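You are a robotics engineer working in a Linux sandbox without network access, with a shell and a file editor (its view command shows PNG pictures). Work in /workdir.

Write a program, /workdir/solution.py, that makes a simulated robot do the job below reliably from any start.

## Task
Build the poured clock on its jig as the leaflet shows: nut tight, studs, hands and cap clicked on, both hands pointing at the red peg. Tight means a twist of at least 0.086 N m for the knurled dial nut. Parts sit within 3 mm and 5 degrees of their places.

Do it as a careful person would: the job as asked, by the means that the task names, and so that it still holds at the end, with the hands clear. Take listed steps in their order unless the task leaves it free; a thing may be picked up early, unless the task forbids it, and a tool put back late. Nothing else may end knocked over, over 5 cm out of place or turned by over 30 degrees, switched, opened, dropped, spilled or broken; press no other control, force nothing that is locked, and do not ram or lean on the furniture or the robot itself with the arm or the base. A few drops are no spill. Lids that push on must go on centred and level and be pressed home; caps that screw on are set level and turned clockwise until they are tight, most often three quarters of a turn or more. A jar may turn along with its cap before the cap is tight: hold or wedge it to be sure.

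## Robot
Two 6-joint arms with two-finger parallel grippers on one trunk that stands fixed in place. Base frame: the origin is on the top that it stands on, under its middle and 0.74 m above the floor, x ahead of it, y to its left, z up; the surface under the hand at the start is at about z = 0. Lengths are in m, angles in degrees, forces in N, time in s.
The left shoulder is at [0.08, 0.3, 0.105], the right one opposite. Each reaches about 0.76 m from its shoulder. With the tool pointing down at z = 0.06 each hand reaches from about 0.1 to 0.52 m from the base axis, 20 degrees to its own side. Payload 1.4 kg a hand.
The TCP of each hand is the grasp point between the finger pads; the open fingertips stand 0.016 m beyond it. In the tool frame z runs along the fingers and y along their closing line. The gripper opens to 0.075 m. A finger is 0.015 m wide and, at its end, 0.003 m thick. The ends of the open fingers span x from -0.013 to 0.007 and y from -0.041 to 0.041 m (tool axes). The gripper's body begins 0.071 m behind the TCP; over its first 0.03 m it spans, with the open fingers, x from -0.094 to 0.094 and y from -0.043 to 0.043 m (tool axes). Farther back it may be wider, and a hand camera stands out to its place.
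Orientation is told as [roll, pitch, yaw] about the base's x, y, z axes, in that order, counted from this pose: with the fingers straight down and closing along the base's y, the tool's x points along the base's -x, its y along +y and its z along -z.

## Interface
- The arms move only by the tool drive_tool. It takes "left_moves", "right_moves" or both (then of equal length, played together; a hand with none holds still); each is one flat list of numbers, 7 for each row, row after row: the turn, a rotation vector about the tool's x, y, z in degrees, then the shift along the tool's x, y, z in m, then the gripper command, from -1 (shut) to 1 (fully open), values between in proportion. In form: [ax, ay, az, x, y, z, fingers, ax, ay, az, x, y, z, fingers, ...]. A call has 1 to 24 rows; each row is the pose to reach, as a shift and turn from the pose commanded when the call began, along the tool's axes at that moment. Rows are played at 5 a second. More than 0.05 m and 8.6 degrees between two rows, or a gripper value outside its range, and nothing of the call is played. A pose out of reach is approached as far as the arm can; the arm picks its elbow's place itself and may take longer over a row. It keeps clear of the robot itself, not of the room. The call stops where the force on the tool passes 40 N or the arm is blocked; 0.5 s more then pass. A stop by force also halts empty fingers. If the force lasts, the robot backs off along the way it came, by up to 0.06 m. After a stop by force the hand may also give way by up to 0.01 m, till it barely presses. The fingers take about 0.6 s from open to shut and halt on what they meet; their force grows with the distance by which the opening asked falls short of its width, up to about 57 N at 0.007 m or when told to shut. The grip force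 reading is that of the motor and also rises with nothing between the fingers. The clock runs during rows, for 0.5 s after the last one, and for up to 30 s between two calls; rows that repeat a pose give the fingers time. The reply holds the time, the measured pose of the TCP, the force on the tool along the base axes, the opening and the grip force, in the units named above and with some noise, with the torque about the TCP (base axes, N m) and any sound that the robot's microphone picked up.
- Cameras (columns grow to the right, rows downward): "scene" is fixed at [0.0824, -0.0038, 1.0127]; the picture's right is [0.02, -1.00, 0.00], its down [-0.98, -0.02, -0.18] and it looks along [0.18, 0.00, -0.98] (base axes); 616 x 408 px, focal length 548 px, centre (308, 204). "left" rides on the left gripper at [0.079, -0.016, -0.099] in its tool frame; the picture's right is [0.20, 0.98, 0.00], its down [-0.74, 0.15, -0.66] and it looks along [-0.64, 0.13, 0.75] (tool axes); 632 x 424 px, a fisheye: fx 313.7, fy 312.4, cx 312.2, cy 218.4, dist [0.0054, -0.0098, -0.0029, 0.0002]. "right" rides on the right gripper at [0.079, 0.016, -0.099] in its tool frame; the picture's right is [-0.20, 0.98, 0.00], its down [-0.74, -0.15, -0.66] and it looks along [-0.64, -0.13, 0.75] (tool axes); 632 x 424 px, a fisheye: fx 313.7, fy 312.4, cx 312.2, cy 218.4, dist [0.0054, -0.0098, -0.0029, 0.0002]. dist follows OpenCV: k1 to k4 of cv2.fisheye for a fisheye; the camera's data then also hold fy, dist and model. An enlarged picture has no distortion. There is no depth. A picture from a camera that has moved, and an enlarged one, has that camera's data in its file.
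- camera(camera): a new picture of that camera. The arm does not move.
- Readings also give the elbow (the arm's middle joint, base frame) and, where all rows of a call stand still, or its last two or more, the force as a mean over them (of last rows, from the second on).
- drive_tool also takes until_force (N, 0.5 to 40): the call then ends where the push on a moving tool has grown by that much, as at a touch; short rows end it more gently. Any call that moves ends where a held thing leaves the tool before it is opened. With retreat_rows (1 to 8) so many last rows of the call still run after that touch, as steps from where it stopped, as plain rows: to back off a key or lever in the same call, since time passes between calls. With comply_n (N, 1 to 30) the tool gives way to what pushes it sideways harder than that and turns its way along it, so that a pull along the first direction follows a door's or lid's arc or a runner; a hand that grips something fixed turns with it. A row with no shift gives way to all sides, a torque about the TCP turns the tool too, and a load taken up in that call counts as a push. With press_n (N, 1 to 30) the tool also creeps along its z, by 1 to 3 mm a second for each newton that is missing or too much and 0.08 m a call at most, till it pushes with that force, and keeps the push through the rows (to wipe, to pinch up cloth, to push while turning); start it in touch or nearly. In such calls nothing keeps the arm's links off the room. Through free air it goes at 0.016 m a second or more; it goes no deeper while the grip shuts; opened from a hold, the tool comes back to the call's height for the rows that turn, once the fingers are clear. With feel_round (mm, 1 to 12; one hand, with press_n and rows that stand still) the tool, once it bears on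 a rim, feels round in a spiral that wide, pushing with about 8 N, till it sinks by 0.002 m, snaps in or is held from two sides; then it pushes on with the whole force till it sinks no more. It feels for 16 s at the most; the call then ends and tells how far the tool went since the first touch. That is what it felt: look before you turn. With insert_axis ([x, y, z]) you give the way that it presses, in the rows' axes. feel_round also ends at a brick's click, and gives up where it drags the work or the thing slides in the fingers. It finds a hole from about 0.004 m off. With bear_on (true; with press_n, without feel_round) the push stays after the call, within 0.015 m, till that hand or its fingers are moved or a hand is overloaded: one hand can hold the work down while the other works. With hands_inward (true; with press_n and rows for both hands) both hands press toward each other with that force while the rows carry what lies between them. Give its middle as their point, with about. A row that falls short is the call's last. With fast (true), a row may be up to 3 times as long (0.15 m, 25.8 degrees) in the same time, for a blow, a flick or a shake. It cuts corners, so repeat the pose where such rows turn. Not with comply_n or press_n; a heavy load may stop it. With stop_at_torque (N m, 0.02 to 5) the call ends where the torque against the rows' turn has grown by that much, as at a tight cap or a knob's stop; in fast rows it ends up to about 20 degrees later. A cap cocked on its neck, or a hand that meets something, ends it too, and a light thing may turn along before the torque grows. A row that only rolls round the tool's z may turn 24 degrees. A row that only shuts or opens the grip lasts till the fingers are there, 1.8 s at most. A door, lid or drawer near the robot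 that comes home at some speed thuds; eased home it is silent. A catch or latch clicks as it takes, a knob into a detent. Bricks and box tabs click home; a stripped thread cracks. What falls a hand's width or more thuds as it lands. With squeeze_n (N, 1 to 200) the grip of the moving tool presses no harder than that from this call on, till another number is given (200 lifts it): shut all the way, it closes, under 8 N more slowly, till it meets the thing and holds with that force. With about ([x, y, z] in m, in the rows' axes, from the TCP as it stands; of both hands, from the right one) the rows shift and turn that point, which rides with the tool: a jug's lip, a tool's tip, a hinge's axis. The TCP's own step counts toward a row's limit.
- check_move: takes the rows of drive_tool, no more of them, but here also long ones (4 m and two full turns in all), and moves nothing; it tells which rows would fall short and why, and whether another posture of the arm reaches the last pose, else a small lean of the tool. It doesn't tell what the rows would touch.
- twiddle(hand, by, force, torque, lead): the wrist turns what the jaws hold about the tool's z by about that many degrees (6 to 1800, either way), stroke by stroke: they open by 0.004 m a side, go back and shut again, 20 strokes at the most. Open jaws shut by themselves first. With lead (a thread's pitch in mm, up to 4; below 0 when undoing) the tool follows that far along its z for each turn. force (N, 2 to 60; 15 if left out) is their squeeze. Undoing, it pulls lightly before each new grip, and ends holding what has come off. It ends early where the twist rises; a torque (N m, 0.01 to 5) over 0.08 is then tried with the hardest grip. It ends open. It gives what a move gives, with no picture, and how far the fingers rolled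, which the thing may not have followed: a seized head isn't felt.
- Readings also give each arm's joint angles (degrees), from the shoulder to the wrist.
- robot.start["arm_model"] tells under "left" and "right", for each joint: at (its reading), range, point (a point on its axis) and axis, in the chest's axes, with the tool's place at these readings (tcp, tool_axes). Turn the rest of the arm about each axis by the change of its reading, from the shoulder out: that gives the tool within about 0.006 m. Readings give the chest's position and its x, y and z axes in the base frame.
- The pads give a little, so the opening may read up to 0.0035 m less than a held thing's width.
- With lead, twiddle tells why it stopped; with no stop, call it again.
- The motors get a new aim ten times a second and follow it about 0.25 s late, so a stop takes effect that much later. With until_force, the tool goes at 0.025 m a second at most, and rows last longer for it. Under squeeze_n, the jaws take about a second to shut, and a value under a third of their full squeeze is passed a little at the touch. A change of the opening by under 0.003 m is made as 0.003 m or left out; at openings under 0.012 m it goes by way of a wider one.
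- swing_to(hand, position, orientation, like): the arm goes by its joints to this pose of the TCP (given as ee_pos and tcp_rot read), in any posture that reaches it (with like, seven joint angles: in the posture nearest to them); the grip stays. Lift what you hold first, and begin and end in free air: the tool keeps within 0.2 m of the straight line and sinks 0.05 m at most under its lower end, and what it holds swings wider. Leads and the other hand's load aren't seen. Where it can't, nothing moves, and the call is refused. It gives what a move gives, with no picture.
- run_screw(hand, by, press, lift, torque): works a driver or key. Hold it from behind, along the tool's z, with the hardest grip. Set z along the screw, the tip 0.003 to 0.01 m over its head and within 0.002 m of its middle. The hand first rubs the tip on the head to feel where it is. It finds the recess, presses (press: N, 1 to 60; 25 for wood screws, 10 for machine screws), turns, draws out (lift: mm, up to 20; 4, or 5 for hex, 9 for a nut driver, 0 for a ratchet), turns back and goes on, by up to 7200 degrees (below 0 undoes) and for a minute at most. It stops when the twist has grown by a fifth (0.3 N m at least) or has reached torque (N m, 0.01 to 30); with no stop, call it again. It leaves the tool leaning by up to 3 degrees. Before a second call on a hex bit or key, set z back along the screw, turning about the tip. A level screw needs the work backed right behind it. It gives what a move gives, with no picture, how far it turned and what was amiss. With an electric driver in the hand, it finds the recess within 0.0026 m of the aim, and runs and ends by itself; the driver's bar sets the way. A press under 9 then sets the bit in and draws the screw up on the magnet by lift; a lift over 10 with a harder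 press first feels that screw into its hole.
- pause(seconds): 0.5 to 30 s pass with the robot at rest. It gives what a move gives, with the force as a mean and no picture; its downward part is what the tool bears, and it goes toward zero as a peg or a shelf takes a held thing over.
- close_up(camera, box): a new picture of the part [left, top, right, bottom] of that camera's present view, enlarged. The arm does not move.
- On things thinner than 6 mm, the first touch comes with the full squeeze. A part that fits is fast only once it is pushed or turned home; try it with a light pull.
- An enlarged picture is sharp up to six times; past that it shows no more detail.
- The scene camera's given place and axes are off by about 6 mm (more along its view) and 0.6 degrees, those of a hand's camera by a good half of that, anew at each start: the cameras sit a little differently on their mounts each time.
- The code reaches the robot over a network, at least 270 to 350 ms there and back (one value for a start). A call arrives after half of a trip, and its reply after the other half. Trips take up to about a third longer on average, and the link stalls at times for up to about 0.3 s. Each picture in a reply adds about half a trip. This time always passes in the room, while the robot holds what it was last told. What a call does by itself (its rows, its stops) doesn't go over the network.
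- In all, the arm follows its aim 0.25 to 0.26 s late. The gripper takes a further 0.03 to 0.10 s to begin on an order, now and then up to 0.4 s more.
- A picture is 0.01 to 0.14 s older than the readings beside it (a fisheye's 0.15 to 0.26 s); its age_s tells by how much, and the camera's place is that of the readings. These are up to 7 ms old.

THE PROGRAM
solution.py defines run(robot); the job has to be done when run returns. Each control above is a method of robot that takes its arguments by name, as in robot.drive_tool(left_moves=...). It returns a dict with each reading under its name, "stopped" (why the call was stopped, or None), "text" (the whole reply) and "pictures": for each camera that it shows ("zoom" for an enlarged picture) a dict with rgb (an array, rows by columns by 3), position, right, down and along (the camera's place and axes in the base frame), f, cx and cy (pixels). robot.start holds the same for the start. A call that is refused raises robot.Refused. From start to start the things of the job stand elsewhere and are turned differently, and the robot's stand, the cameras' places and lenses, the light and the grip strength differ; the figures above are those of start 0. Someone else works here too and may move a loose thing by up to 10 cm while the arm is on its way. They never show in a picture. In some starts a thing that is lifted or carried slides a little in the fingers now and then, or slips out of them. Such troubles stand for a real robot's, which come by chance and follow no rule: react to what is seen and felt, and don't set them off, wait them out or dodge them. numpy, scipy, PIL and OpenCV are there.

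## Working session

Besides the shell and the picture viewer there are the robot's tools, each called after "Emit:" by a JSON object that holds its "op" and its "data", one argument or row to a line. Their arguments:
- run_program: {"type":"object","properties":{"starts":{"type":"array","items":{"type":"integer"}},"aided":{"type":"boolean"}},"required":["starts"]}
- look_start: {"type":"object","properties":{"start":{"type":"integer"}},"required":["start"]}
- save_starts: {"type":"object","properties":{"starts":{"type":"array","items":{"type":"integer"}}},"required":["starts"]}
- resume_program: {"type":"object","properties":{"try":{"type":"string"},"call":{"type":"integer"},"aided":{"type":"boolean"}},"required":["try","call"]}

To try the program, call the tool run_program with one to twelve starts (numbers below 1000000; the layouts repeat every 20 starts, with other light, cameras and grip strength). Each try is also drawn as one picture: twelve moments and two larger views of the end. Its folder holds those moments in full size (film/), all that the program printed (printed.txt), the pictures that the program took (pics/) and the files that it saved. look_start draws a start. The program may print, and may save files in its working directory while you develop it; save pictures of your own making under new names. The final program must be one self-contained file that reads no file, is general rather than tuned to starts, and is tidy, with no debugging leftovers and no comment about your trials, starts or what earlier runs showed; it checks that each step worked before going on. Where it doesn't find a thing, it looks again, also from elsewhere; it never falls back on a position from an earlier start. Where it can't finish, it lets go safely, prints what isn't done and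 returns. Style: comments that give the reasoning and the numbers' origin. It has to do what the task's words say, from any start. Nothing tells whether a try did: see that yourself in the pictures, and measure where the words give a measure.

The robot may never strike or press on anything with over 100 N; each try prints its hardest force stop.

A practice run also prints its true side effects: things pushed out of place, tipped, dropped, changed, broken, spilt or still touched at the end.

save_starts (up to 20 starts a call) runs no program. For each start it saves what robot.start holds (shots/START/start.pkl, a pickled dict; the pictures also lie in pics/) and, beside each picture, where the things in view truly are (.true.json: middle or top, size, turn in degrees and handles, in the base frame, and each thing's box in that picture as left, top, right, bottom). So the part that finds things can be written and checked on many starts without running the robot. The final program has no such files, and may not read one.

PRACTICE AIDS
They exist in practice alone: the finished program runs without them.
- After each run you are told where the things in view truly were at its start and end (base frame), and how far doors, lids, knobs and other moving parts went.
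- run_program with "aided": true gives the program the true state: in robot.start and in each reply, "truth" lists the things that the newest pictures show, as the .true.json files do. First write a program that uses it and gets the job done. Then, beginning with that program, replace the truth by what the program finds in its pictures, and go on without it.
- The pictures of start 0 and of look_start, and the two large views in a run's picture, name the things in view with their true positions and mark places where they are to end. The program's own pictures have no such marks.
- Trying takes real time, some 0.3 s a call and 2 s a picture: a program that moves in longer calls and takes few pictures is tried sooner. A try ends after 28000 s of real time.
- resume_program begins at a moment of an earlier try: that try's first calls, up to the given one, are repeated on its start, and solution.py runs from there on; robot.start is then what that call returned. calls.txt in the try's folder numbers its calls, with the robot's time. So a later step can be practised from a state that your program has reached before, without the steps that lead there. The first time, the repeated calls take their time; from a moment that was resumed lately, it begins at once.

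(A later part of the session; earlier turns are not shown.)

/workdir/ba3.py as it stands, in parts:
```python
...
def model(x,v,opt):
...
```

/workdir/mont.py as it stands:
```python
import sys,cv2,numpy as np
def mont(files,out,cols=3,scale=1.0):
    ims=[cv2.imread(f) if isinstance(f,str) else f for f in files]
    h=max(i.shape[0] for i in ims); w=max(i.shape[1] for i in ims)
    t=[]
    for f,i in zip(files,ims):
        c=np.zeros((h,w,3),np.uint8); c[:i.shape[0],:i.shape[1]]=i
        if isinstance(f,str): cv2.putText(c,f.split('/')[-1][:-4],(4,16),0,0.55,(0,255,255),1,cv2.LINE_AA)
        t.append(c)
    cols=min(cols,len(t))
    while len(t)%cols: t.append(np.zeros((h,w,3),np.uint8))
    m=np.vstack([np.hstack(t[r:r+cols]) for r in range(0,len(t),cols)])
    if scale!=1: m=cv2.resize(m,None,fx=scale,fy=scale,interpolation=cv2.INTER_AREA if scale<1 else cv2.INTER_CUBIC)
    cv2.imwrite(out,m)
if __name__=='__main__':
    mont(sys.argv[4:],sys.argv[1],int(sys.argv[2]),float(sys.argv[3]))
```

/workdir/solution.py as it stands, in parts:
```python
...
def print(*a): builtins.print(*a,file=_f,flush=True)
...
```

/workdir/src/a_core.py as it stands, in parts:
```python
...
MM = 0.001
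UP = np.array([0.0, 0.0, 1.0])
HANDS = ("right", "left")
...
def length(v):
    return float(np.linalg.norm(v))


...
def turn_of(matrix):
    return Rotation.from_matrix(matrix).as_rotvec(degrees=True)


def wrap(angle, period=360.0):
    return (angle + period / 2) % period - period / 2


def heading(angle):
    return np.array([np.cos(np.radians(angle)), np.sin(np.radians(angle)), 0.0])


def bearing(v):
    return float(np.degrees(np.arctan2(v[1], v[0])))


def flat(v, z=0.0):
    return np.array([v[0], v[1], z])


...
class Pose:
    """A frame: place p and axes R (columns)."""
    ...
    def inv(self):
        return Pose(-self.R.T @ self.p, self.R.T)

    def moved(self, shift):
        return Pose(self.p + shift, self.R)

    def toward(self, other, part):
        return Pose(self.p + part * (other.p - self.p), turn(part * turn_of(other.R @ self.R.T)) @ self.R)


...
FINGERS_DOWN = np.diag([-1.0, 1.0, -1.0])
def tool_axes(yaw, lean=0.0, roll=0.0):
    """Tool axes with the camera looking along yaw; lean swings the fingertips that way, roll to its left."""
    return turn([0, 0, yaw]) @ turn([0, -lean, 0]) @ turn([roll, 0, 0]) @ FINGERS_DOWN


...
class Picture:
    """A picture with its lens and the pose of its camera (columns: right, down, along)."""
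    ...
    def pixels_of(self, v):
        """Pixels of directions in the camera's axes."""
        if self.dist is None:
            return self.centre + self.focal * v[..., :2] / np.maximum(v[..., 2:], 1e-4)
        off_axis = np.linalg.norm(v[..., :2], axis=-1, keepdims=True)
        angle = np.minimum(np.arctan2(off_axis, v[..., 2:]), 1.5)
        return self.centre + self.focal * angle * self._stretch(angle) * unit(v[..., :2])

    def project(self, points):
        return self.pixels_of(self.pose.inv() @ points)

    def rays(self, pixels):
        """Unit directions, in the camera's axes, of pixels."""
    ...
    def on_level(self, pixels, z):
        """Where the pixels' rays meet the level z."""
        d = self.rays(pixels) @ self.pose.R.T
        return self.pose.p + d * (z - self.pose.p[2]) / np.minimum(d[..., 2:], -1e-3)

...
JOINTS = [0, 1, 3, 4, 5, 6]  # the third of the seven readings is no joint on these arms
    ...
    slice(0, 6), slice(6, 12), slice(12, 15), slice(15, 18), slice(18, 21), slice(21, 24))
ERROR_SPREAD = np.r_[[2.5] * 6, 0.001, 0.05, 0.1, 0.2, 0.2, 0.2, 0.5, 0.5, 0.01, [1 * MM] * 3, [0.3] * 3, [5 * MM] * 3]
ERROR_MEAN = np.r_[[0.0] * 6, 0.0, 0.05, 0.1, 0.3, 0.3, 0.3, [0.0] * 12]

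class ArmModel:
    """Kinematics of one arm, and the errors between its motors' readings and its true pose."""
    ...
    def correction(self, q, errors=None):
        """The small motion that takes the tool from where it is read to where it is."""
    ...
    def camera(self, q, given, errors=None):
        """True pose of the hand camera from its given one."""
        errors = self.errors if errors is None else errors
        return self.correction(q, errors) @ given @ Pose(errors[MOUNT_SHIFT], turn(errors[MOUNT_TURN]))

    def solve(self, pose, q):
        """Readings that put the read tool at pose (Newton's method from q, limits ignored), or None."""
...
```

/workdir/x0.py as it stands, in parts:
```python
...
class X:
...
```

```bash
cd /workdir; sed -i 's/0.2, 0.2, 0.2, 0.5, 0.5, 0.01/0.2, 0.2, 0.2, 0.7, 1.0, 0.01/; s/ERROR_MEAN = np.r_\[\[0.0\] \* 6, 0.0, 0.05, 0.1, 0.3, 0.3, 0.3/ERROR_MEAN = np.r_[[0.0] * 6, 0.0, 0.04, 0.08, 0.4, 0.5, 0.4/' src/a_core.py
cat > src/c_arm.py <<'E'


# ---------------------------------------------------------------- moving and looking

FULL_OPENING = 0.075


class Arm:
    """One arm, worked in true poses: the calibration is applied on the way to and from the robot."""

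    def __init__(self, cell, hand):
        self.cell, self.hand = cell, hand
        start = cell.robot.start
        chest = Pose(start["chest position"], np.transpose(start["chest axes"]))
        self.model = ArmModel(cell.spec[hand], chest)
        self.side = 1 if hand == "left" else -1
        self.opening = FULL_OPENING  # as last commanded
        self.fix = Pose()  # from the calibrated tool frame to the frame of the fingers as the camera sees them

    def reading(self, name):
        return np.array(self.cell.readings[f"{self.hand}_{name}"])

    @property
    def q(self):
        return self.reading("joint angles")[JOINTS]

    @property
    def read_pose(self):
        R = Rotation.from_euler("xyz", self.reading("tcp_rot"), degrees=True).as_matrix()
        return Pose(self.reading("ee_pos"), R @ FINGERS_DOWN)

    @property
    def pose(self):
        return self.model.correction(self.q) @ self.read_pose @ self.fix

    @property
    def width(self):
        return float(self.reading("grip_width"))

    def aim_for(self, pose, q):
        """The read pose and joint readings at which the tool truly has this pose."""
        for _ in range(2):
            aim = self.model.correction(q).inv() @ pose @ self.fix.inv()
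            found = self.model.solve(aim, q)
            if found is None:
                return aim, None
            q = found
        return aim, q

    def slack(self, pose):
        """Degrees from the nearest joint limit at this pose, in the usual elbow-up posture."""
        azimuth = bearing(pose.p - self.model.point[0])
        roll = wrap(bearing(pose.R @ [-1, 0, 0.7]) - azimuth)
        seed = [-self.side * azimuth, 15, 95, 60, 90, self.side * roll]
        return self.model.slack(self.aim_for(pose, np.array(seed))[1])

    def rows(self, poses, opening=None):
        """drive_tool rows through true poses."""
        if opening is not None:
            self.opening = opening
        here, q, rows = self.read_pose.inv(), self.q, []
        for pose in poses:
            aim, found = self.aim_for(pose, q)
            q = q if found is None else found
            step = here @ aim
            rows += [*turn_of(step.R), *step.p, self.fingers]
        return [float(v) for v in rows]

    @property
    def fingers(self):
        return float(np.clip(2 * self.opening / FULL_OPENING - 1, -1, 1))

    def drive(self, rows, **options):
        return self.cell.call("drive_tool", **{self.hand + "_moves": rows}, **options)

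    def go(self, *targets, opening=None, stride=0.035, **options):
        """Move in straight lines through the targets; the last call's reply is returned."""
        poses, last = [], self.pose
        for target in targets:
            poses += line(last, target, stride)
            last = target
        for first in range(0, len(poses), 24):
            reply = self.drive(self.rows(poses[first:first + 24], opening), **options)
            if reply["stopped"]:
                break
        return reply

    def settle(self, target, within=0.5 * MM, tries=5):
        """Come to a pose closely. The joints stick by about a millimetre, so the rest is asked for again."""
        for _ in range(tries):
            if length(target.p - self.pose.p) < within and length(turn_of(target.R @ self.pose.R.T)) < 0.5:
                break
            self.go(target)

    def set_fingers(self, opening, rows=3, **options):
        self.opening = opening
        return self.drive(([0.0] * 6 + [self.fingers]) * rows, **options)

    def _placed(self, data):
        picture = Picture(data)
        picture.hand, picture.q = self.hand, self.q
        picture.pose = self.model.camera(picture.q, picture.given)
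        picture.tool = self.pose
        return picture

    def picture(self):
        picture = self._placed(self.cell.call("camera", camera=self.hand)["pictures"][self.hand])
        return picture

    def view(self):
        """The hand camera's present view, for projecting only."""
        view = Picture(self.cell.lens[self.hand])
        view.pose = self.model.camera(self.q, self.read_pose @ self.cell.mount[self.hand])
        return view

    def close_up(self, points, margin=0.01):
        """An enlarged picture that shows the points with a margin (m) round them."""
        view, points = self.view(), np.atleast_2d(points)
        pixels = view.project(points)
        pad = margin * view.focal[0] / np.linalg.norm(points - view.pose.p, axis=1).min()
        middle, half = (pixels.min(0) + pixels.max(0)) / 2, max(np.ptp(pixels, axis=0).max() / 2 + pad, 45)
        half = min(half, view.size[1] / 2 - 1)
        middle = np.clip(middle, half, view.size - 1 - half)
        box = [int(v) for v in np.r_[middle - half, middle + half]]
        return self._placed(self.cell.call("close_up", camera=self.hand, box=box)["pictures"]["zoom"])


def line(start, end, stride):
    """Poses from start (left out) to end, in steps that drive_tool accepts."""
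    steps = int(np.ceil(max(length(end.p - start.p) / stride, length(turn_of(end.R @ start.R.T)) / 7.5, 1)))
    return [start.toward(end, (i + 1) / steps) for i in range(steps)]


class Cell:
    """The robot with its latest readings."""

    def __init__(self, robot):
        self.robot, self.readings, self.spec = robot, robot.start, robot.start["arm_model"]
        self.lens = robot.start["pictures"]
        self.arms = {hand: Arm(self, hand) for hand in HANDS}
        self.mount = {hand: arm.read_pose.inv() @ Picture(self.lens[hand]).given for hand, arm in self.arms.items()}

    def call(self, name, **arguments):
        reply = getattr(self.robot, name)(**arguments)
        if "left_ee_pos" in reply:
            self.readings = reply
        return reply
E
cat > dev.py <<'E'
# development hooks, appended after the sources
import pickle as _pk, time as _time, os as _os, re as _re
np.set_printoptions(precision=2,suppress=True,linewidth=200)
_dbg=open('dbg.txt','a'); _N=[0]; _CELL=[None]; _P=[0]
def _fmt(w):
    return f'{w:.2f}' if isinstance(w,float) else str(w)
def note(*w): _dbg.write(f'[{_N[0]}] '+' '.join(map(_fmt,w))+'\n'); _dbg.flush()
_call=Cell.call
_log=open('calls.log','a')
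def _logged(self,name,**k):
    _CELL[0]=self; t=_time.time(); r=_call(self,name,**k); _N[0]+=1
    if 'truth' in r and r['truth']: self.truth=r['truth']
    o={a:b for a,b in k.items() if not a.endswith('_moves')}
    hs=[h for h in HANDS if h+'_moves' in k or k.get('hand')==h]
    s=f"{_N[0]} {name} {o} "
    for h in hs:
        a=self.arms[h]; m=k.get(h+'_moves')
        s+=f"{h[0]} rows={len(m)//7 if m else 0} last={np.array(m[-7:])*[1,1,1,1e3,1e3,1e3,1] if m else ''} -> p={a.pose.p*1000} z={a.pose.R[:,2]*57.3} F={a.reading('wrist_force')} T={a.reading('ft_torque')} w={a.width*1000:.1f} gf={a.reading('finger_force')} "
    extra=[l for l in r['text'].split('\n') if not _re.match(r'(left|right|chest|clock)[_ :]|taken|[\d.]+ times',l)]
    _log.write(s+f"t={r.get('clock')} wall={_time.time()-t:.1f} stopped={r['stopped']} {extra if extra else ''}\n"); _log.flush()
    return r
Cell.call=_logged
_placed0=Arm._placed
def _placed1(self,data):
    p=_placed0(self,data); p.n=_N[0]; p.width=self.width
    _os.makedirs('pk',exist_ok=True); _pk.dump(dict(data=data,pose=(p.pose.p,p.pose.R),tool=(p.tool.p,p.tool.R),hand=p.hand,q=p.q,width=p.width,truth=getattr(self.cell,'truth',None)),open(f'pk/{_N[0]:04d}.pkl','wb'))
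    return p
Arm._placed=_placed1
E
cat > lib.py <<'E'
import glob,pickle,sys,os
exec(''.join(open(f).read() for f in sorted(glob.glob('/workdir/src/*.py'))))
np.set_printoptions(precision=2,suppress=True,linewidth=200)
def note(*w): print(*[f'{x:.2f}' if isinstance(x,float) else x for x in w])
from mont import mont
def rundir(r=None):
    return sorted(glob.glob('/workdir/runs/*' if r is None else f'/workdir/runs/{int(r):03d}_*'))[-1]
def load(r,n=None):
    if n is None: return [load(r,int(os.path.basename(f)[:4])) for f in sorted(glob.glob(rundir(r)+'/pk/*.pkl'))]
    d=pickle.load(open(f'{rundir(r)}/pk/{n:04d}.pkl','rb')); p=Picture(d['data']); p.pose=Pose(*d['pose']); p.tool=Pose(*d['tool'])
    p.hand=d['hand']; p.q=d['q']; p.width=d['width']; p.n=n; p.truth=d['truth']; return p
def bgr(p,gamma=1,label=True):
    im=(255*(p.rgb[:,:,::-1]/255.)**gamma).astype(np.uint8).copy()
    if label and hasattr(p,'n'): cv2.putText(im,str(p.n),(5,22),0,0.8,(0,255,255),2)
    return im
def dots(im,uv,col=(0,255,0),r=1):
    for u in np.reshape(uv,(-1,2)):
        if np.all(np.abs(u)<5000): cv2.circle(im,tuple(int(round(x*16)) for x in u),int(r*16),col,-1,cv2.LINE_AA,4)
    return im
E
cat > build.sh <<'E'
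#!/bin/bash
# build.sh [extra.py]: dev build; build.sh final: final build
cd /workdir
if [ "$1" = final ]; then python3 mkfinal.py; else cat src/*.py dev.py $1 > solution.py; fi
python3 -m py_compile solution.py
E
chmod +x build.sh
cat > e3.py <<'E'
def run(robot):
    c=Cell(robot); E=_pk.load(open('/workdir/err6.pkl','rb'))
    for h in HANDS: c.arms[h].model.errors=E[h]
    R,L=c.arms['right'],c.arms['left']
    def look(a,pt,yaw,m,back=0.0,up=0.03,lean=0):
        pt=np.array(pt); T=Pose(pt+UP*up-heading(yaw)*back,tool_axes(yaw,lean)); a.go(Pose(flat(T.p,0.11),T.R),T); a.close_up(pt,m); a.go(Pose(flat(T.p,0.11),T.R))
    look(R,[.307,-.253,.02],0,.02,.02)
    look(R,[.252,-.338,.015],0,.015,.02)
    look(R,[.247,-.2,.024],0,.012,.02)
    look(R,[.291,-.302,.015],0,.012,.02)
    look(R,[.39,-.253,.02],90,.032,.02)
    look(R,[.377,-.308,.02],90,.042,.02)
    look(R,[.369,-.418,.035],0,.024,.03,.04)
    look(R,[.369,-.418,.02],-40,.045,.03,.05)
    look(R,[.312,-.003,.02],50,.12,-.03,.09)
    look(R,[.312,-.003,.02],0,.05,.02,.05)
    look(R,[.39,-.003,.03],0,.02,.05,.05)
    look(L,[.308,.227,.036],0,.1,-.02,.09)
    look(L,[.308,.227,.036],0,.012,-.03,.04)
    look(L,[.376,.216,.036],0,.025,-.02,.04)
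    for a in(R,L):
        a.go(Pose([.2,a.side*.17,.1],tool_axes(0)))
        for w in(.075,.03,0):
            a.set_fingers(w,5)
            for s in((1,-1) if w>.05 else (0,)): a.close_up(a.pose@[0.004,s*w/2,.012],.022 if w==.03 else .01)
        T=Pose([.17,a.side*.17,.03],tool_axes(0)); a.go(T); a.settle(T)
        a.go(T.moved(-UP*.02),until_force=4,stride=.002); c.call('pause',seconds=.5); note(a.pose.p*1000,a.reading('wrist_force'))
        for i in range(14):
            a.drive([0,0,0,0,0,-0.0007,-1]*3); note(a.pose.p*1000,a.reading('wrist_force'))
        a.go(T.moved(UP*.08))
E
./build.sh e3.py
```

```text
(no output)
```

Emit:
{"op": "run_program", "data": {
  "starts": [6],
  "aided": true
}}

```text
start 6: the program ran to its end; ended at 140 s after 99 calls; force stops 0; side effects: none; picture: runs/007_start6/film.png
truly, at the start (base frame, m): clock jig middle [0.312, -0.003, 0.023], turned -90.0 degrees; clock movement middle [0.369, -0.418, 0.027], turned -15.0 degrees; rubber washer middle [0.307, -0.253, 0.018], turned -90.0 degrees; poured clock face middle [0.308, 0.227, 0.034], turned -99.0 degrees; knurled dial nut middle [0.252, -0.338, 0.013], turned -90.0 degrees; hour stud middle [0.247, -0.158, 0.02], turned -90.0 degrees; hour stud middle [0.247, -0.2, 0.02], turned -90.0 degrees; hour stud middle [0.247, -0.242, 0.02], turned -90.0 degrees; hour stud middle [0.247, -0.284, 0.02], turned -90.0 degrees; short hour hand middle [0.391, -0.253, 0.02], turned -90.0 degrees; long minute hand middle [0.377, -0.308, 0.02], turned -90.0 degrees; centre cap middle [0.291, -0.302, 0.014], turned 52.0 degrees; clock parts board middle [0.327, -0.253, 0.011], turned -90.0 degrees; clock face board middle [0.308, 0.227, 0.016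], turned -99.0 degrees; purple t-shirt middle [0.568, 0.397, 0.035], its own corners (two of the hem, then the upper outer ends) [[0.649, 0.392, 0.002], [0.573, 0.374, 0.001], [0.552, 0.495, 0.001], [0.629, 0.324, 0.003]], the middle of its top edge [0.476, 0.45, 0.002], 17% lying open; pair of blue shorts middle [0.583, -0.434, 0.034], its own corners (two of the hem, then the upper outer ends) [[0.629, -0.444, 0.001], [0.62, -0.315, 0.001], [0.516, -0.316, 0.006], [0.49, -0.464, 0.002]], the middle of its top edge [0.563, -0.358, 0.001], 18% lying open
truly, at the end (base frame, m): clock jig middle [0.312, -0.003, 0.023], turned -90.0 degrees; clock movement middle [0.369, -0.418, 0.027], turned -15.0 degrees; rubber washer middle [0.307, -0.253, 0.018], turned -90.0 degrees; poured clock face middle [0.308, 0.227, 0.034], turned -99.0 degrees; knurled dial nut middle [0.252, -0.338, 0.013], turned -90.0 degrees; hour stud middle [0.247, -0.158, 0.02], turned -90.0 degrees; hour stud middle [0.247, -0.2, 0.02], turned -90.0 degrees; hour stud middle [0.247, -0.242, 0.02], turned -90.0 degrees; hour stud middle [0.247, -0.284, 0.02], turned -90.0 degrees; short hour hand middle [0.391, -0.253, 0.02], turned -90.0 degrees; long minute hand middle [0.377, -0.308, 0.02], turned -90.0 degrees; centre cap middle [0.291, -0.302, 0.014], turned 52.0 degrees; clock face board middle [0.308, 0.227, 0.016], turned -99.0 degrees; clock parts board middle [0.327, -0.253, 0.011], turned -90.0 degrees; clock leaflet middle [0.566, 0.002, 0.133], turned -85.0 degrees
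```

```bash
cd /workdir; d=$(ls -d runs/* | tail -1); head -15 $d/dbg.txt; grep until $d/calls.log | cut -c1-330; python3 - <<E
from lib import *
P=load(None)
mont([bgr(p) for p in P[:9]],'v/a.png',3); mont([bgr(p,.7) for p in P[9:18]],'v/b.png',3); print([p.n for p in P])
E
```

```text
[57] [ 169.92 -170.24   16.28] [-1.2 -0.3  0.1]
[58] [ 169.62 -170.23   16.68] [-0.1  0.3 -2. ]
[59] [ 169.71 -170.23   16.78] [-0.1 -0.1 -1.5]
[60] [ 170.11 -170.13   17.58] [ 0.   0.5 -1.5]
[61] [ 170.11 -170.03   18.4 ] [-1.2 -1.2 -1.2]
[62] [ 170.29 -169.73   18.91] [-0.9 -0.3 -1.2]
[63] [ 170.21 -170.33   19.6 ] [-0.4  0.2 -1.2]
[64] [ 170.3  -170.35   20.3 ] [ 1.3  1.9 -0.8]
[65] [ 170.47 -169.92   20.82] [-1.6 -1.  -1.4]
[66] [ 170.57 -169.92   21.9 ] [-0.6 -0.4 -1.5]
[67] [ 170.59 -170.34   22.41] [ 0.7 -0.1 -1.3]
[68] [ 170.55 -169.94   23.21] [-0.7 -0.1  0. ]
[69] [ 170.47 -170.04   23.61] [-0.6 -0.4 -1.4]
[70] [ 170.23 -170.14   25.08] [-0.6  0.2 -1.5]
[71] [ 170.32 -170.14   25.19] [ 0.4 -0.2 -1. ]
56 drive_tool {'until_force': 4} r rows=11 last=[ 0.13  0.1  -0.24 -0.91 -0.11 20.14 -1.  ] -> p=[ 169.92 -170.24   16.28] z=[  0.1    0.02 -57.3 ] F=[-0.2  0.   1.1] T=[ 0.04 -0.07 -0.02] w=0.0 gf=39.0 t=76.4 wall=0.7 stopped=stopped in row 10 (right hand): the force on the tool changed by as much as was asked; the commanded po
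83 drive_tool {'until_force': 4} l rows=10 last=[-0.1  -0.02  0.13  0.04  0.27 19.98 -1.  ] -> p=[169.9  169.86  15.91] z=[  0.08  -0.2  -57.3 ] F=[0.1 0.6 0.6] T=[ 0.02 -0.01  0.04] w=0.0 gf=37.9 t=116.0 wall=0.8 stopped=stopped in row 9 (left hand): the force on the tool changed by as much as was asked; the commanded pose now 
[2, 5, 8, 11, 14, 17, 20, 23, 26, 29, 32, 35, 38, 41, 45, 46, 48, 50, 75, 76, 78, 80]
```

View /workdir/v/a.png

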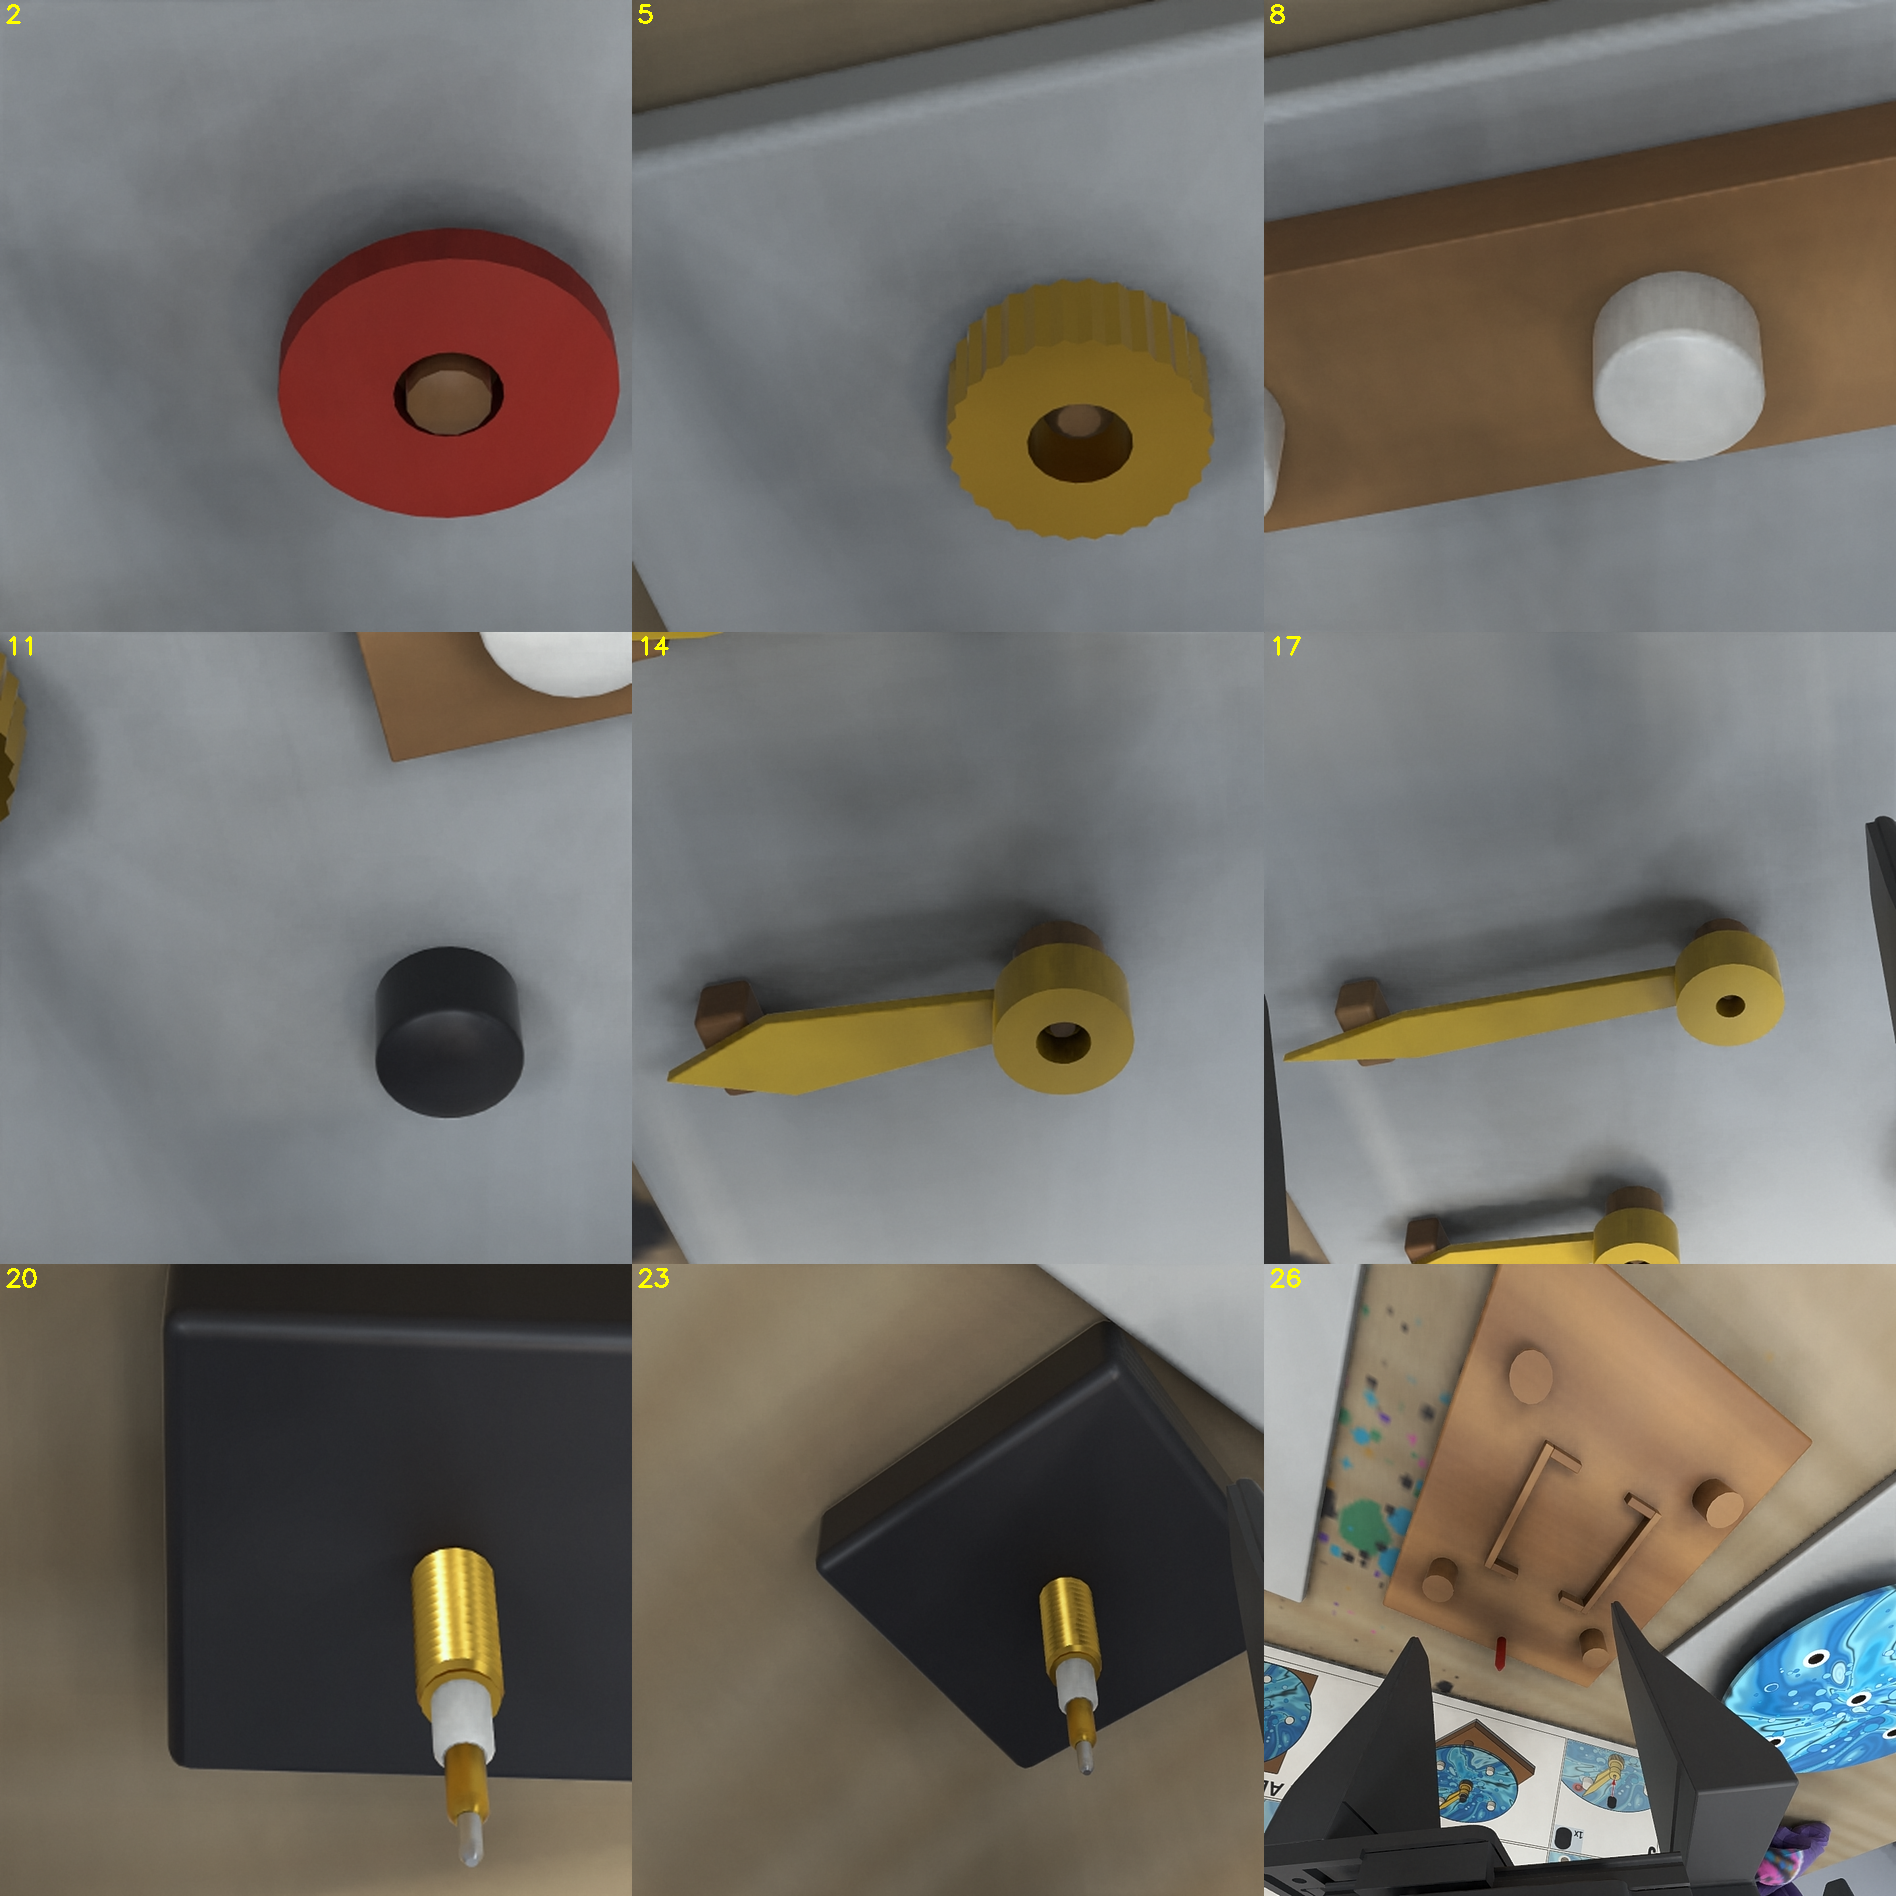

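View /workdir/v/b.png

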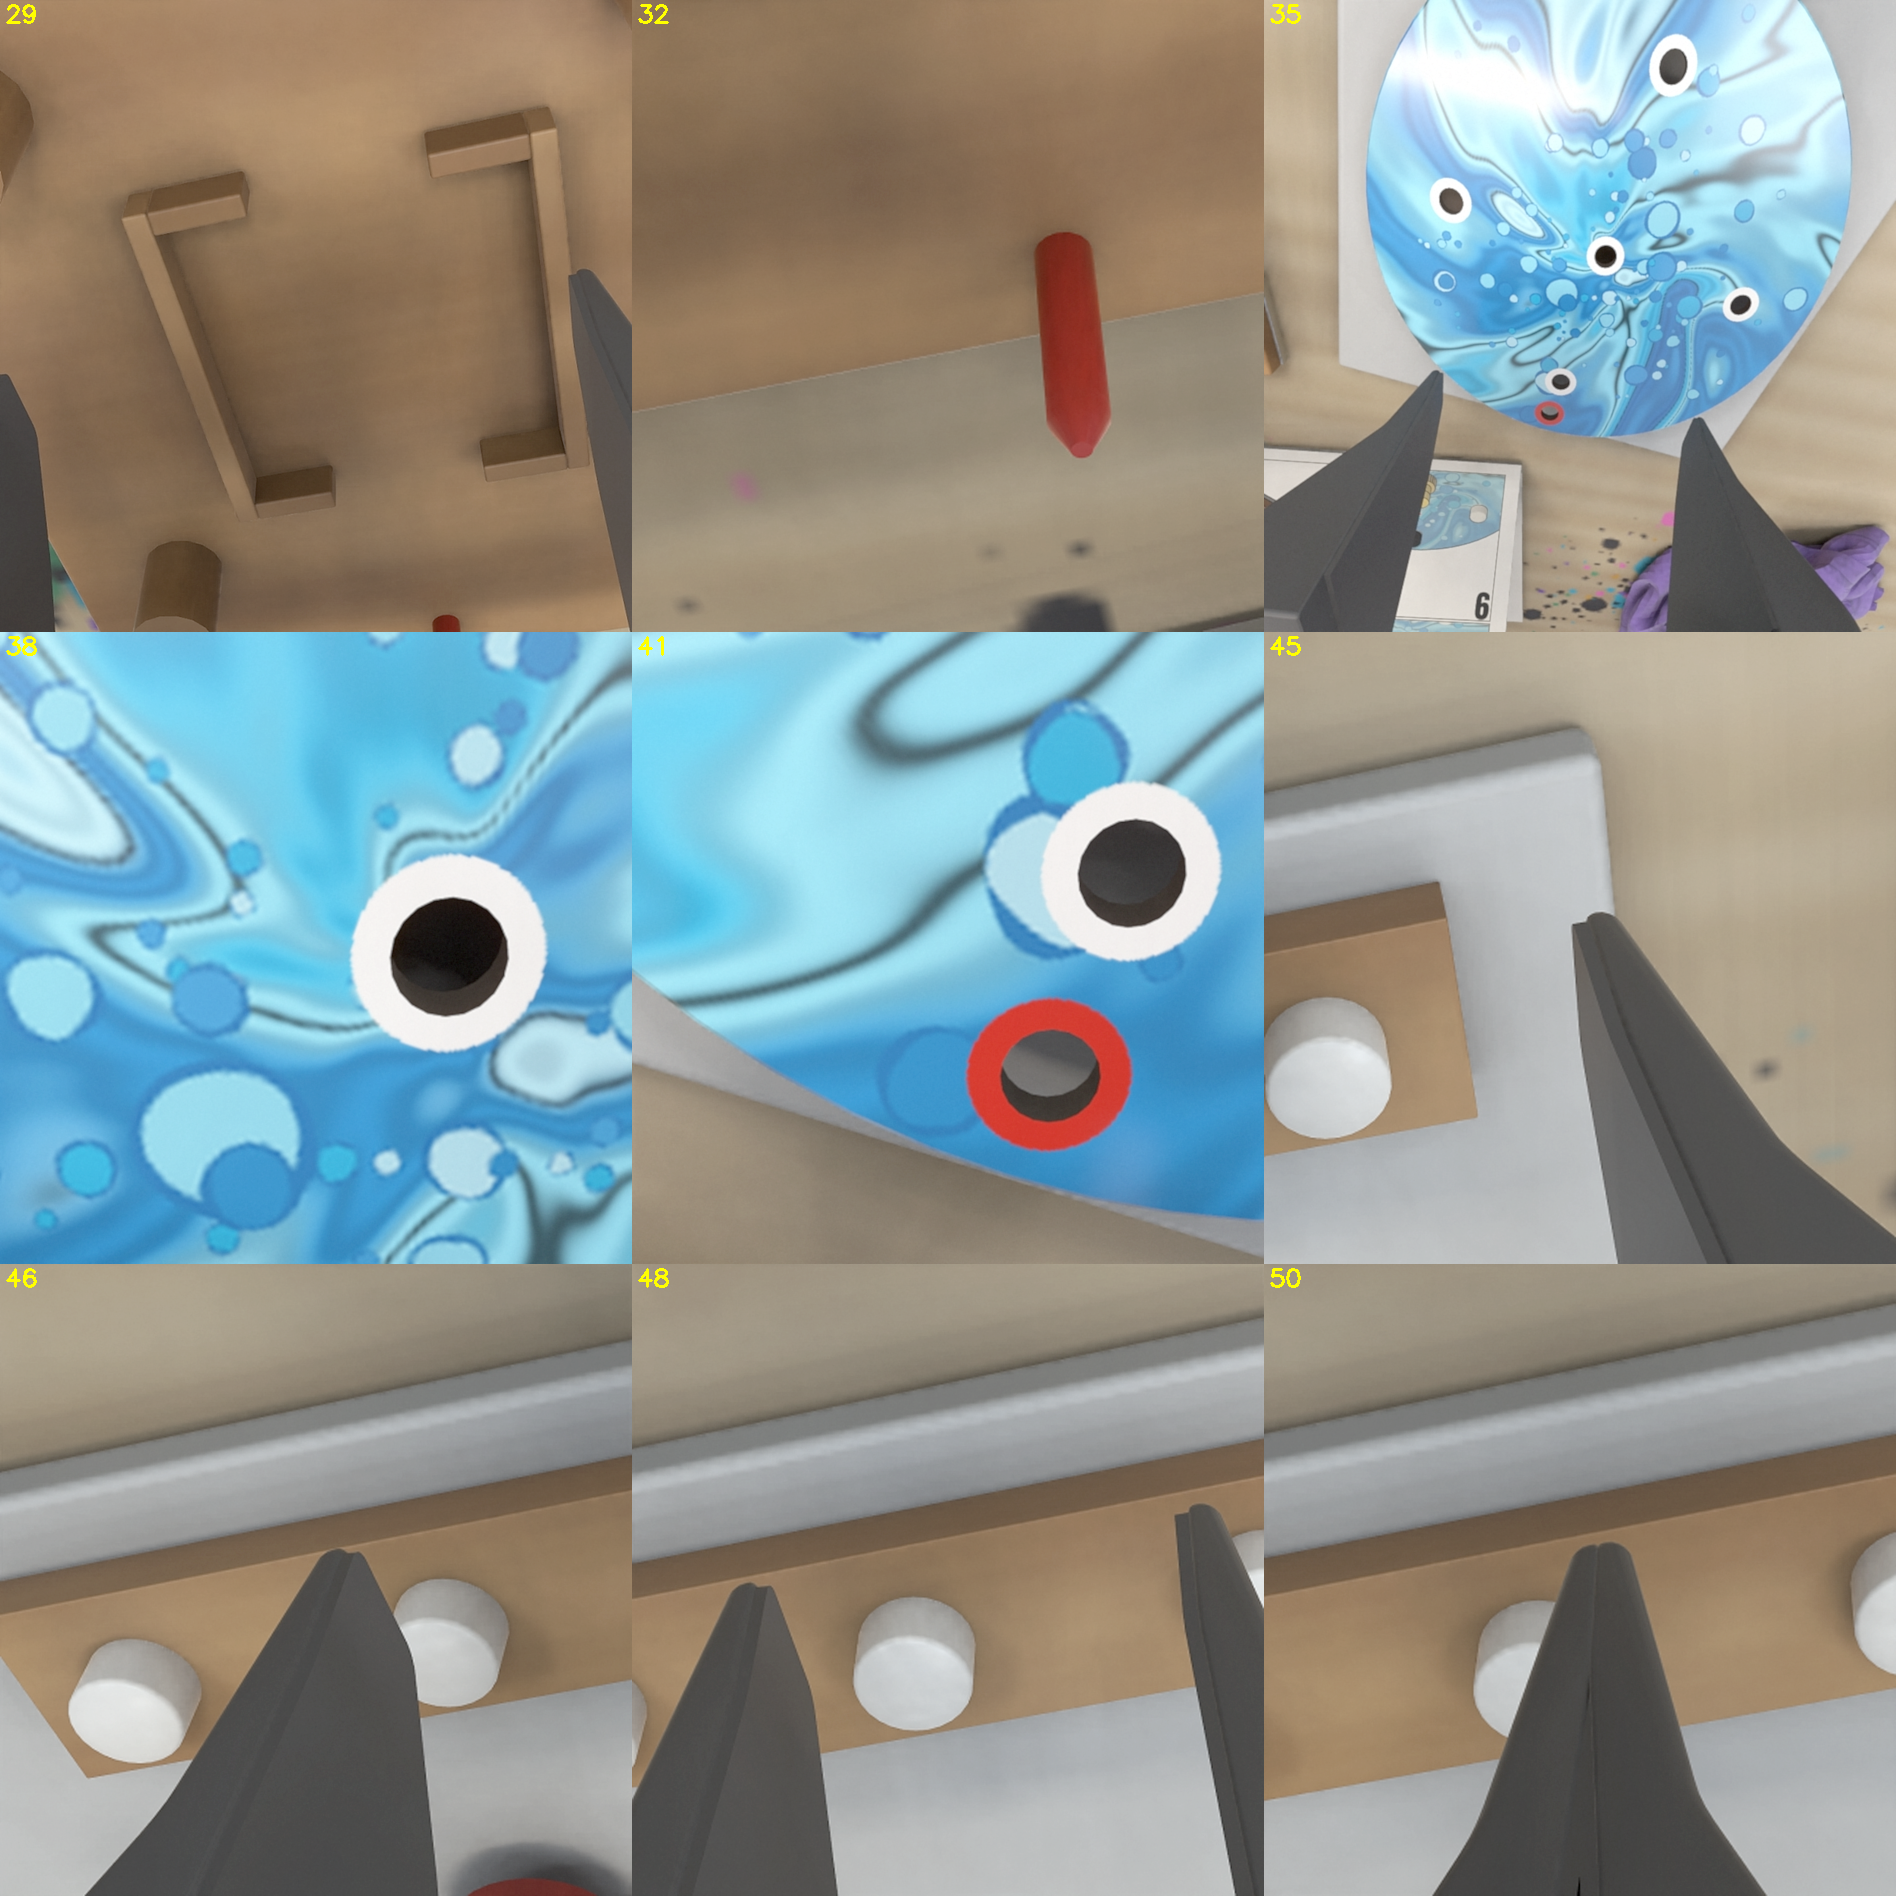

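```bash
cd /workdir; grep close_up runs/007_start6/calls.log | head -3 | cut -c1-100; python3 - <<E
from lib import *
import pickle
S=pickle.load(open('shots/6/start.pkl','rb')); F=Picture(S['pictures']['right'])
for n in (2,5,8):
    p=load(7,n); print(p.focal,p.centre,F.pixels_of(p.rays(np.array([[0,0],[631,0],[0,631],[631,631],[316,316]]))).round().tolist())
def lv(n,uv,z): return load(7,n).on_level(np.array(uv,float),z)*1000
def D(n,a,b,z): x=lv(n,[a,b],z); return np.linalg.norm(x[0]-x[1]).round(2),x.mean(0)
print('washer',D(2,(278,390),(620,388),.020),D(2,(393,394),(504,392),.020))
print('nut',D(5,(946-632,440),(1215-632,436),.017),D(5,(1027-632,443),(1133-632,441),.017))
print('stud',D(8,(1593-1264,395),(1765-1264,393),.026))
print('cap',D(11,(376,1060-632),(524,1057-632),.018))
print('hour',D(14,(993-632,1042-632),(1134-632,1040-632),.024),D(14,(1036-632,1043-632),(1091-632,1042-632),.024),lv(14,[(668-632,1080-632),(765-632,1022-632),(797-632,1095-632),(992-632,997-632),(992-632,1043-632)],.0215))
print('min',D(17,(1676-1264,1005-632),(1784-1264,1003-632),.024),D(17,(1716-1264,1006-632),(1745-1264,1005-632),.024),lv(17,[(1284-1264,1060-632),(1408-1264,1016-632),(1425-1264,1057-632),(1675-1264,975-632),(1676-1264,1006-632)],.0215))
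print('centre hole',D(38,(391,958-632),(508,955-632),.036),D(38,(351,955-632),(547,950-632),.036))
print('stud hole',D(41,(1078-632,875-632),(1186-632,872-632),.036),D(41,(1041-632,873-632),(1221-632,870-632),.036))
print('red hole',D(41,(1001-632,1076-632),(1100-632,1074-632),.036),D(41,(967-632,1075-632),(1132-632,1073-632),.036))
x=lv(35,[(1605-1264,256),(1673-1264,66),(1451-1264,200),(1740-1264,304),(1561-1264,381),(1549-1264,413),(1367-1264,180),(1851-1264,160)],.036); print(x[0],np.linalg.norm(x-x[0],axis=1))
def tri(obs):
    A=np.zeros((3,3));b=np.zeros(3)
    for n,uv in obs:
        p=load(7,n); d=p.pose.R@p.rays(np.array(uv,float)); M=np.eye(3)-np.outer(d,d); A+=M; b+=M@p.pose.p
    return np.linalg.solve(A,b)*1000
print('pin tip',tri([(20,(471,1856-1264)),(23,(1087-632,1769-1264))]))
def height(n,uv,xy):
    p=load(7,n); d=p.pose.R@p.rays(np.array(uv,float)); t=(np.array(xy)/1000-p.pose.p[:2])@d[:2]/(d[:2]@d[:2]); X=p.pose.p+t*d
    return X[2]*1000, t*p.rays(np.array(uv,float))[2]/p.focal[0]*1000
xy=tri([(20,(471,1856-1264)),(23,(1087-632,1769-1264))])[:2]
for name,uv,w in [('base',(453,1580),83),('bush top',(461,1695),86),('white top',(464,1750),63),('brass top',(468,1808),44),('pin',(471,1856),24)]:
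    z,s=height(20,(uv[0],uv[1]-1264),xy); print(name,z,w*s)
print('peg tip',tri([(32,(1081-632,450)),(26,(1501-1264,1668-1264))]))
for name,uv,w in [('base',(1063,253),56),('shoulder',(1078,415),64),('tip',(1081,450),24)]:
    z,s=height(32,(uv[0]-632,uv[1]),(390,-3)); print(name,z,w*s)
for a,b in [((1548-1264,1443-1264),(555,130)),((1662-1264,1516-1264),(555,130)),((1548-1264,1443-1264),(122,215)),((1485-1264,1564-1264),(240,517)),((1591-1264,1613-1264),(590,465))]: print('nest',tri([(26,a),(29,b)]))
for z in (.016,.023,.024): print(z,lv(29,[(122,215),(146,212),(243,196),(247,216),(155,235),(240,517),(258,515),(335,505),(555,130),(428,152),(590,465)],z)-[312,-3,0])
print(lv(26,[(1531-1264,1376-1264),(1724-1264,1510-1264),(1438-1264,1587-1264),(1596-1264,1653-1264)],.036)-[312,-3,0],lv(26,[(1812-1264,1442-1264),(1384-1264,1604-1264),(1587-1264,1688-1264)],.016)-[312,-3,0])
E
```

```text
2 close_up {'camera': 'right', 'box': [265, 159, 355, 249]} t=None wall=0.8 stopped=None 
5 close_up {'camera': 'right', 'box': [258, 159, 348, 249]} t=None wall=0.8 stopped=None 
8 close_up {'camera': 'right', 'box': [263, 158, 353, 248]} t=None wall=0.7 stopped=None 
[2156.4 2156.4] [331.2 417.9] [[265.0, 159.0], [355.0, 159.0], [265.0, 249.0], [355.0, 249.0], [310.0, 204.0]]
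[2153.1 2153.1] [380.7 418.3] [[258.0, 159.0], [348.0, 159.0], [257.0, 249.0], [348.0, 249.0], [303.0, 204.0]]
[2156.4 2156.4] [345.7 425.6] [[263.0, 158.0], [353.0, 158.0], [262.0, 248.0], [353.0, 248.0], [308.0, 203.0]]
washer (np.float64(28.06), array([ 316.73, -243.96,   20.  ])) (np.float64(9.12), array([ 317.15, -244.06,   20.  ]))
nut (np.float64(22.08), array([ 264.66, -330.67,   17.  ])) (np.float64(8.72), array([ 265.08, -330.79,   17.  ]))
stud (np.float64(13.86), array([ 254.46, -193.8 ,   26.  ]))
cap (np.float64(12.14), array([ 301.19, -293.35,   18.  ]))
hour (np.float64(14.96), array([ 381.88, -242.48,   24.  ])) (np.float64(5.84), array([ 381.92, -242.27,   24.  ])) [[ 425.91 -243.67   21.5 ]
 [ 412.97 -249.55   21.5 ]
 [ 412.62 -238.55   21.5 ]
 [ 388.48 -247.95   21.5 ]
 [ 389.81 -241.62   21.5 ]]
min (np.float64(15.02), array([ 358.65, -298.63,   24.  ])) (np.float64(4.03), array([ 358.61, -298.35,   24.  ])) [[ 424.37 -299.11   21.5 ]
 [ 404.01 -303.61   21.5 ]
 [ 403.91 -295.46   21.5 ]
 [ 365.51 -303.29   21.5 ]
 [ 366.25 -297.67   21.5 ]]
centre hole (np.float64(8.8), array([304.26, 236.03,  36.  ])) (np.float64(14.73), array([303.98, 235.91,  36.  ]))
stud hole (np.float64(8.87), array([364.1 , 228.63,  36.  ])) (np.float64(14.78), array([363.95, 228.5 ,  36.  ]))
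red hole (np.float64(8.8), array([382.96, 226.29,  36.  ])) (np.float64(14.67), array([382.89, 226.18,  36.  ]))
[304.16 235.4   36.  ] [ 0.   60.31 60.09 60.16 59.94 79.54 89.47 90.  ]
pin tip [ 384.34 -408.51   54.22]
base 16.979364698134102 8.021846607723056
bush top 33.792761084855044 7.807557243101987
white top 41.12609429659989 5.558499908610562
brass top 48.43168237989626 3.770032687075038
pin 54.16380832190831 2.008424038026702
peg tip [392.88   8.    46.42]
base 20.946270417022518 5.573733316729636
shoulder 44.46244543670308 5.847014874553764
tip 49.040103603707394 2.154485511165165
nest [290.26   8.91  -4.38]
nest [281.23  37.61  24.5 ]
nest [282.64 -27.79  24.53]
nest [348.55 -25.99  23.6 ]
nest [342.67  39.38  29.07]
0.016 [[-25.38 -27.59  16.  ]
 [-25.17 -23.64  16.  ]
 [-24.98  -7.67  16.  ]
 [-21.43  -7.88  16.  ]
 [-20.89 -23.43  16.  ]
 [ 43.69 -25.2   16.  ]
 [ 43.82 -21.52  16.  ]
 [ 43.98  -5.86  16.  ]
 [-26.78  41.55  16.  ]
 [-26.86  22.14  16.  ]
 [ 42.7   44.19  16.  ]]
0.023 [[-28.83 -25.41  23.  ]
 [-28.63 -21.63  23.  ]
 [-28.45  -6.36  23.  ]
 [-25.05  -6.57  23.  ]
 [-24.54 -21.43  23.  ]
 [ 37.2  -23.12  23.  ]
 [ 37.32 -19.61  23.  ]
 [ 37.48  -4.63  23.  ]
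 [-30.17  40.7   23.  ]
 [-30.25  22.14  23.  ]
 [ 36.26  43.22  23.  ]]
0.024 [[-29.33 -25.1   24.  ]
 [-29.13 -21.34  24.  ]
 [-28.95  -6.17  24.  ]
 [-25.57  -6.38  24.  ]
 [-25.06 -21.14  24.  ]
 [ 36.27 -22.83  24.  ]
 [ 36.4  -19.33  24.  ]
 [ 36.55  -4.46  24.  ]
 [-30.65  40.57  24.  ]
 [-30.74  22.14  24.  ]
 [ 35.33  43.08  24.  ]]
[[-46.13 -43.47  36.  ]
 [-48.59  57.61  36.  ]
 [ 54.48 -40.51  36.  ]
 [ 49.22  58.82  36.  ]] [[-88.93  80.43  16.  ]
 [ 94.45 -63.02  16.  ]
 [ 91.49  86.16  16.  ]]
```

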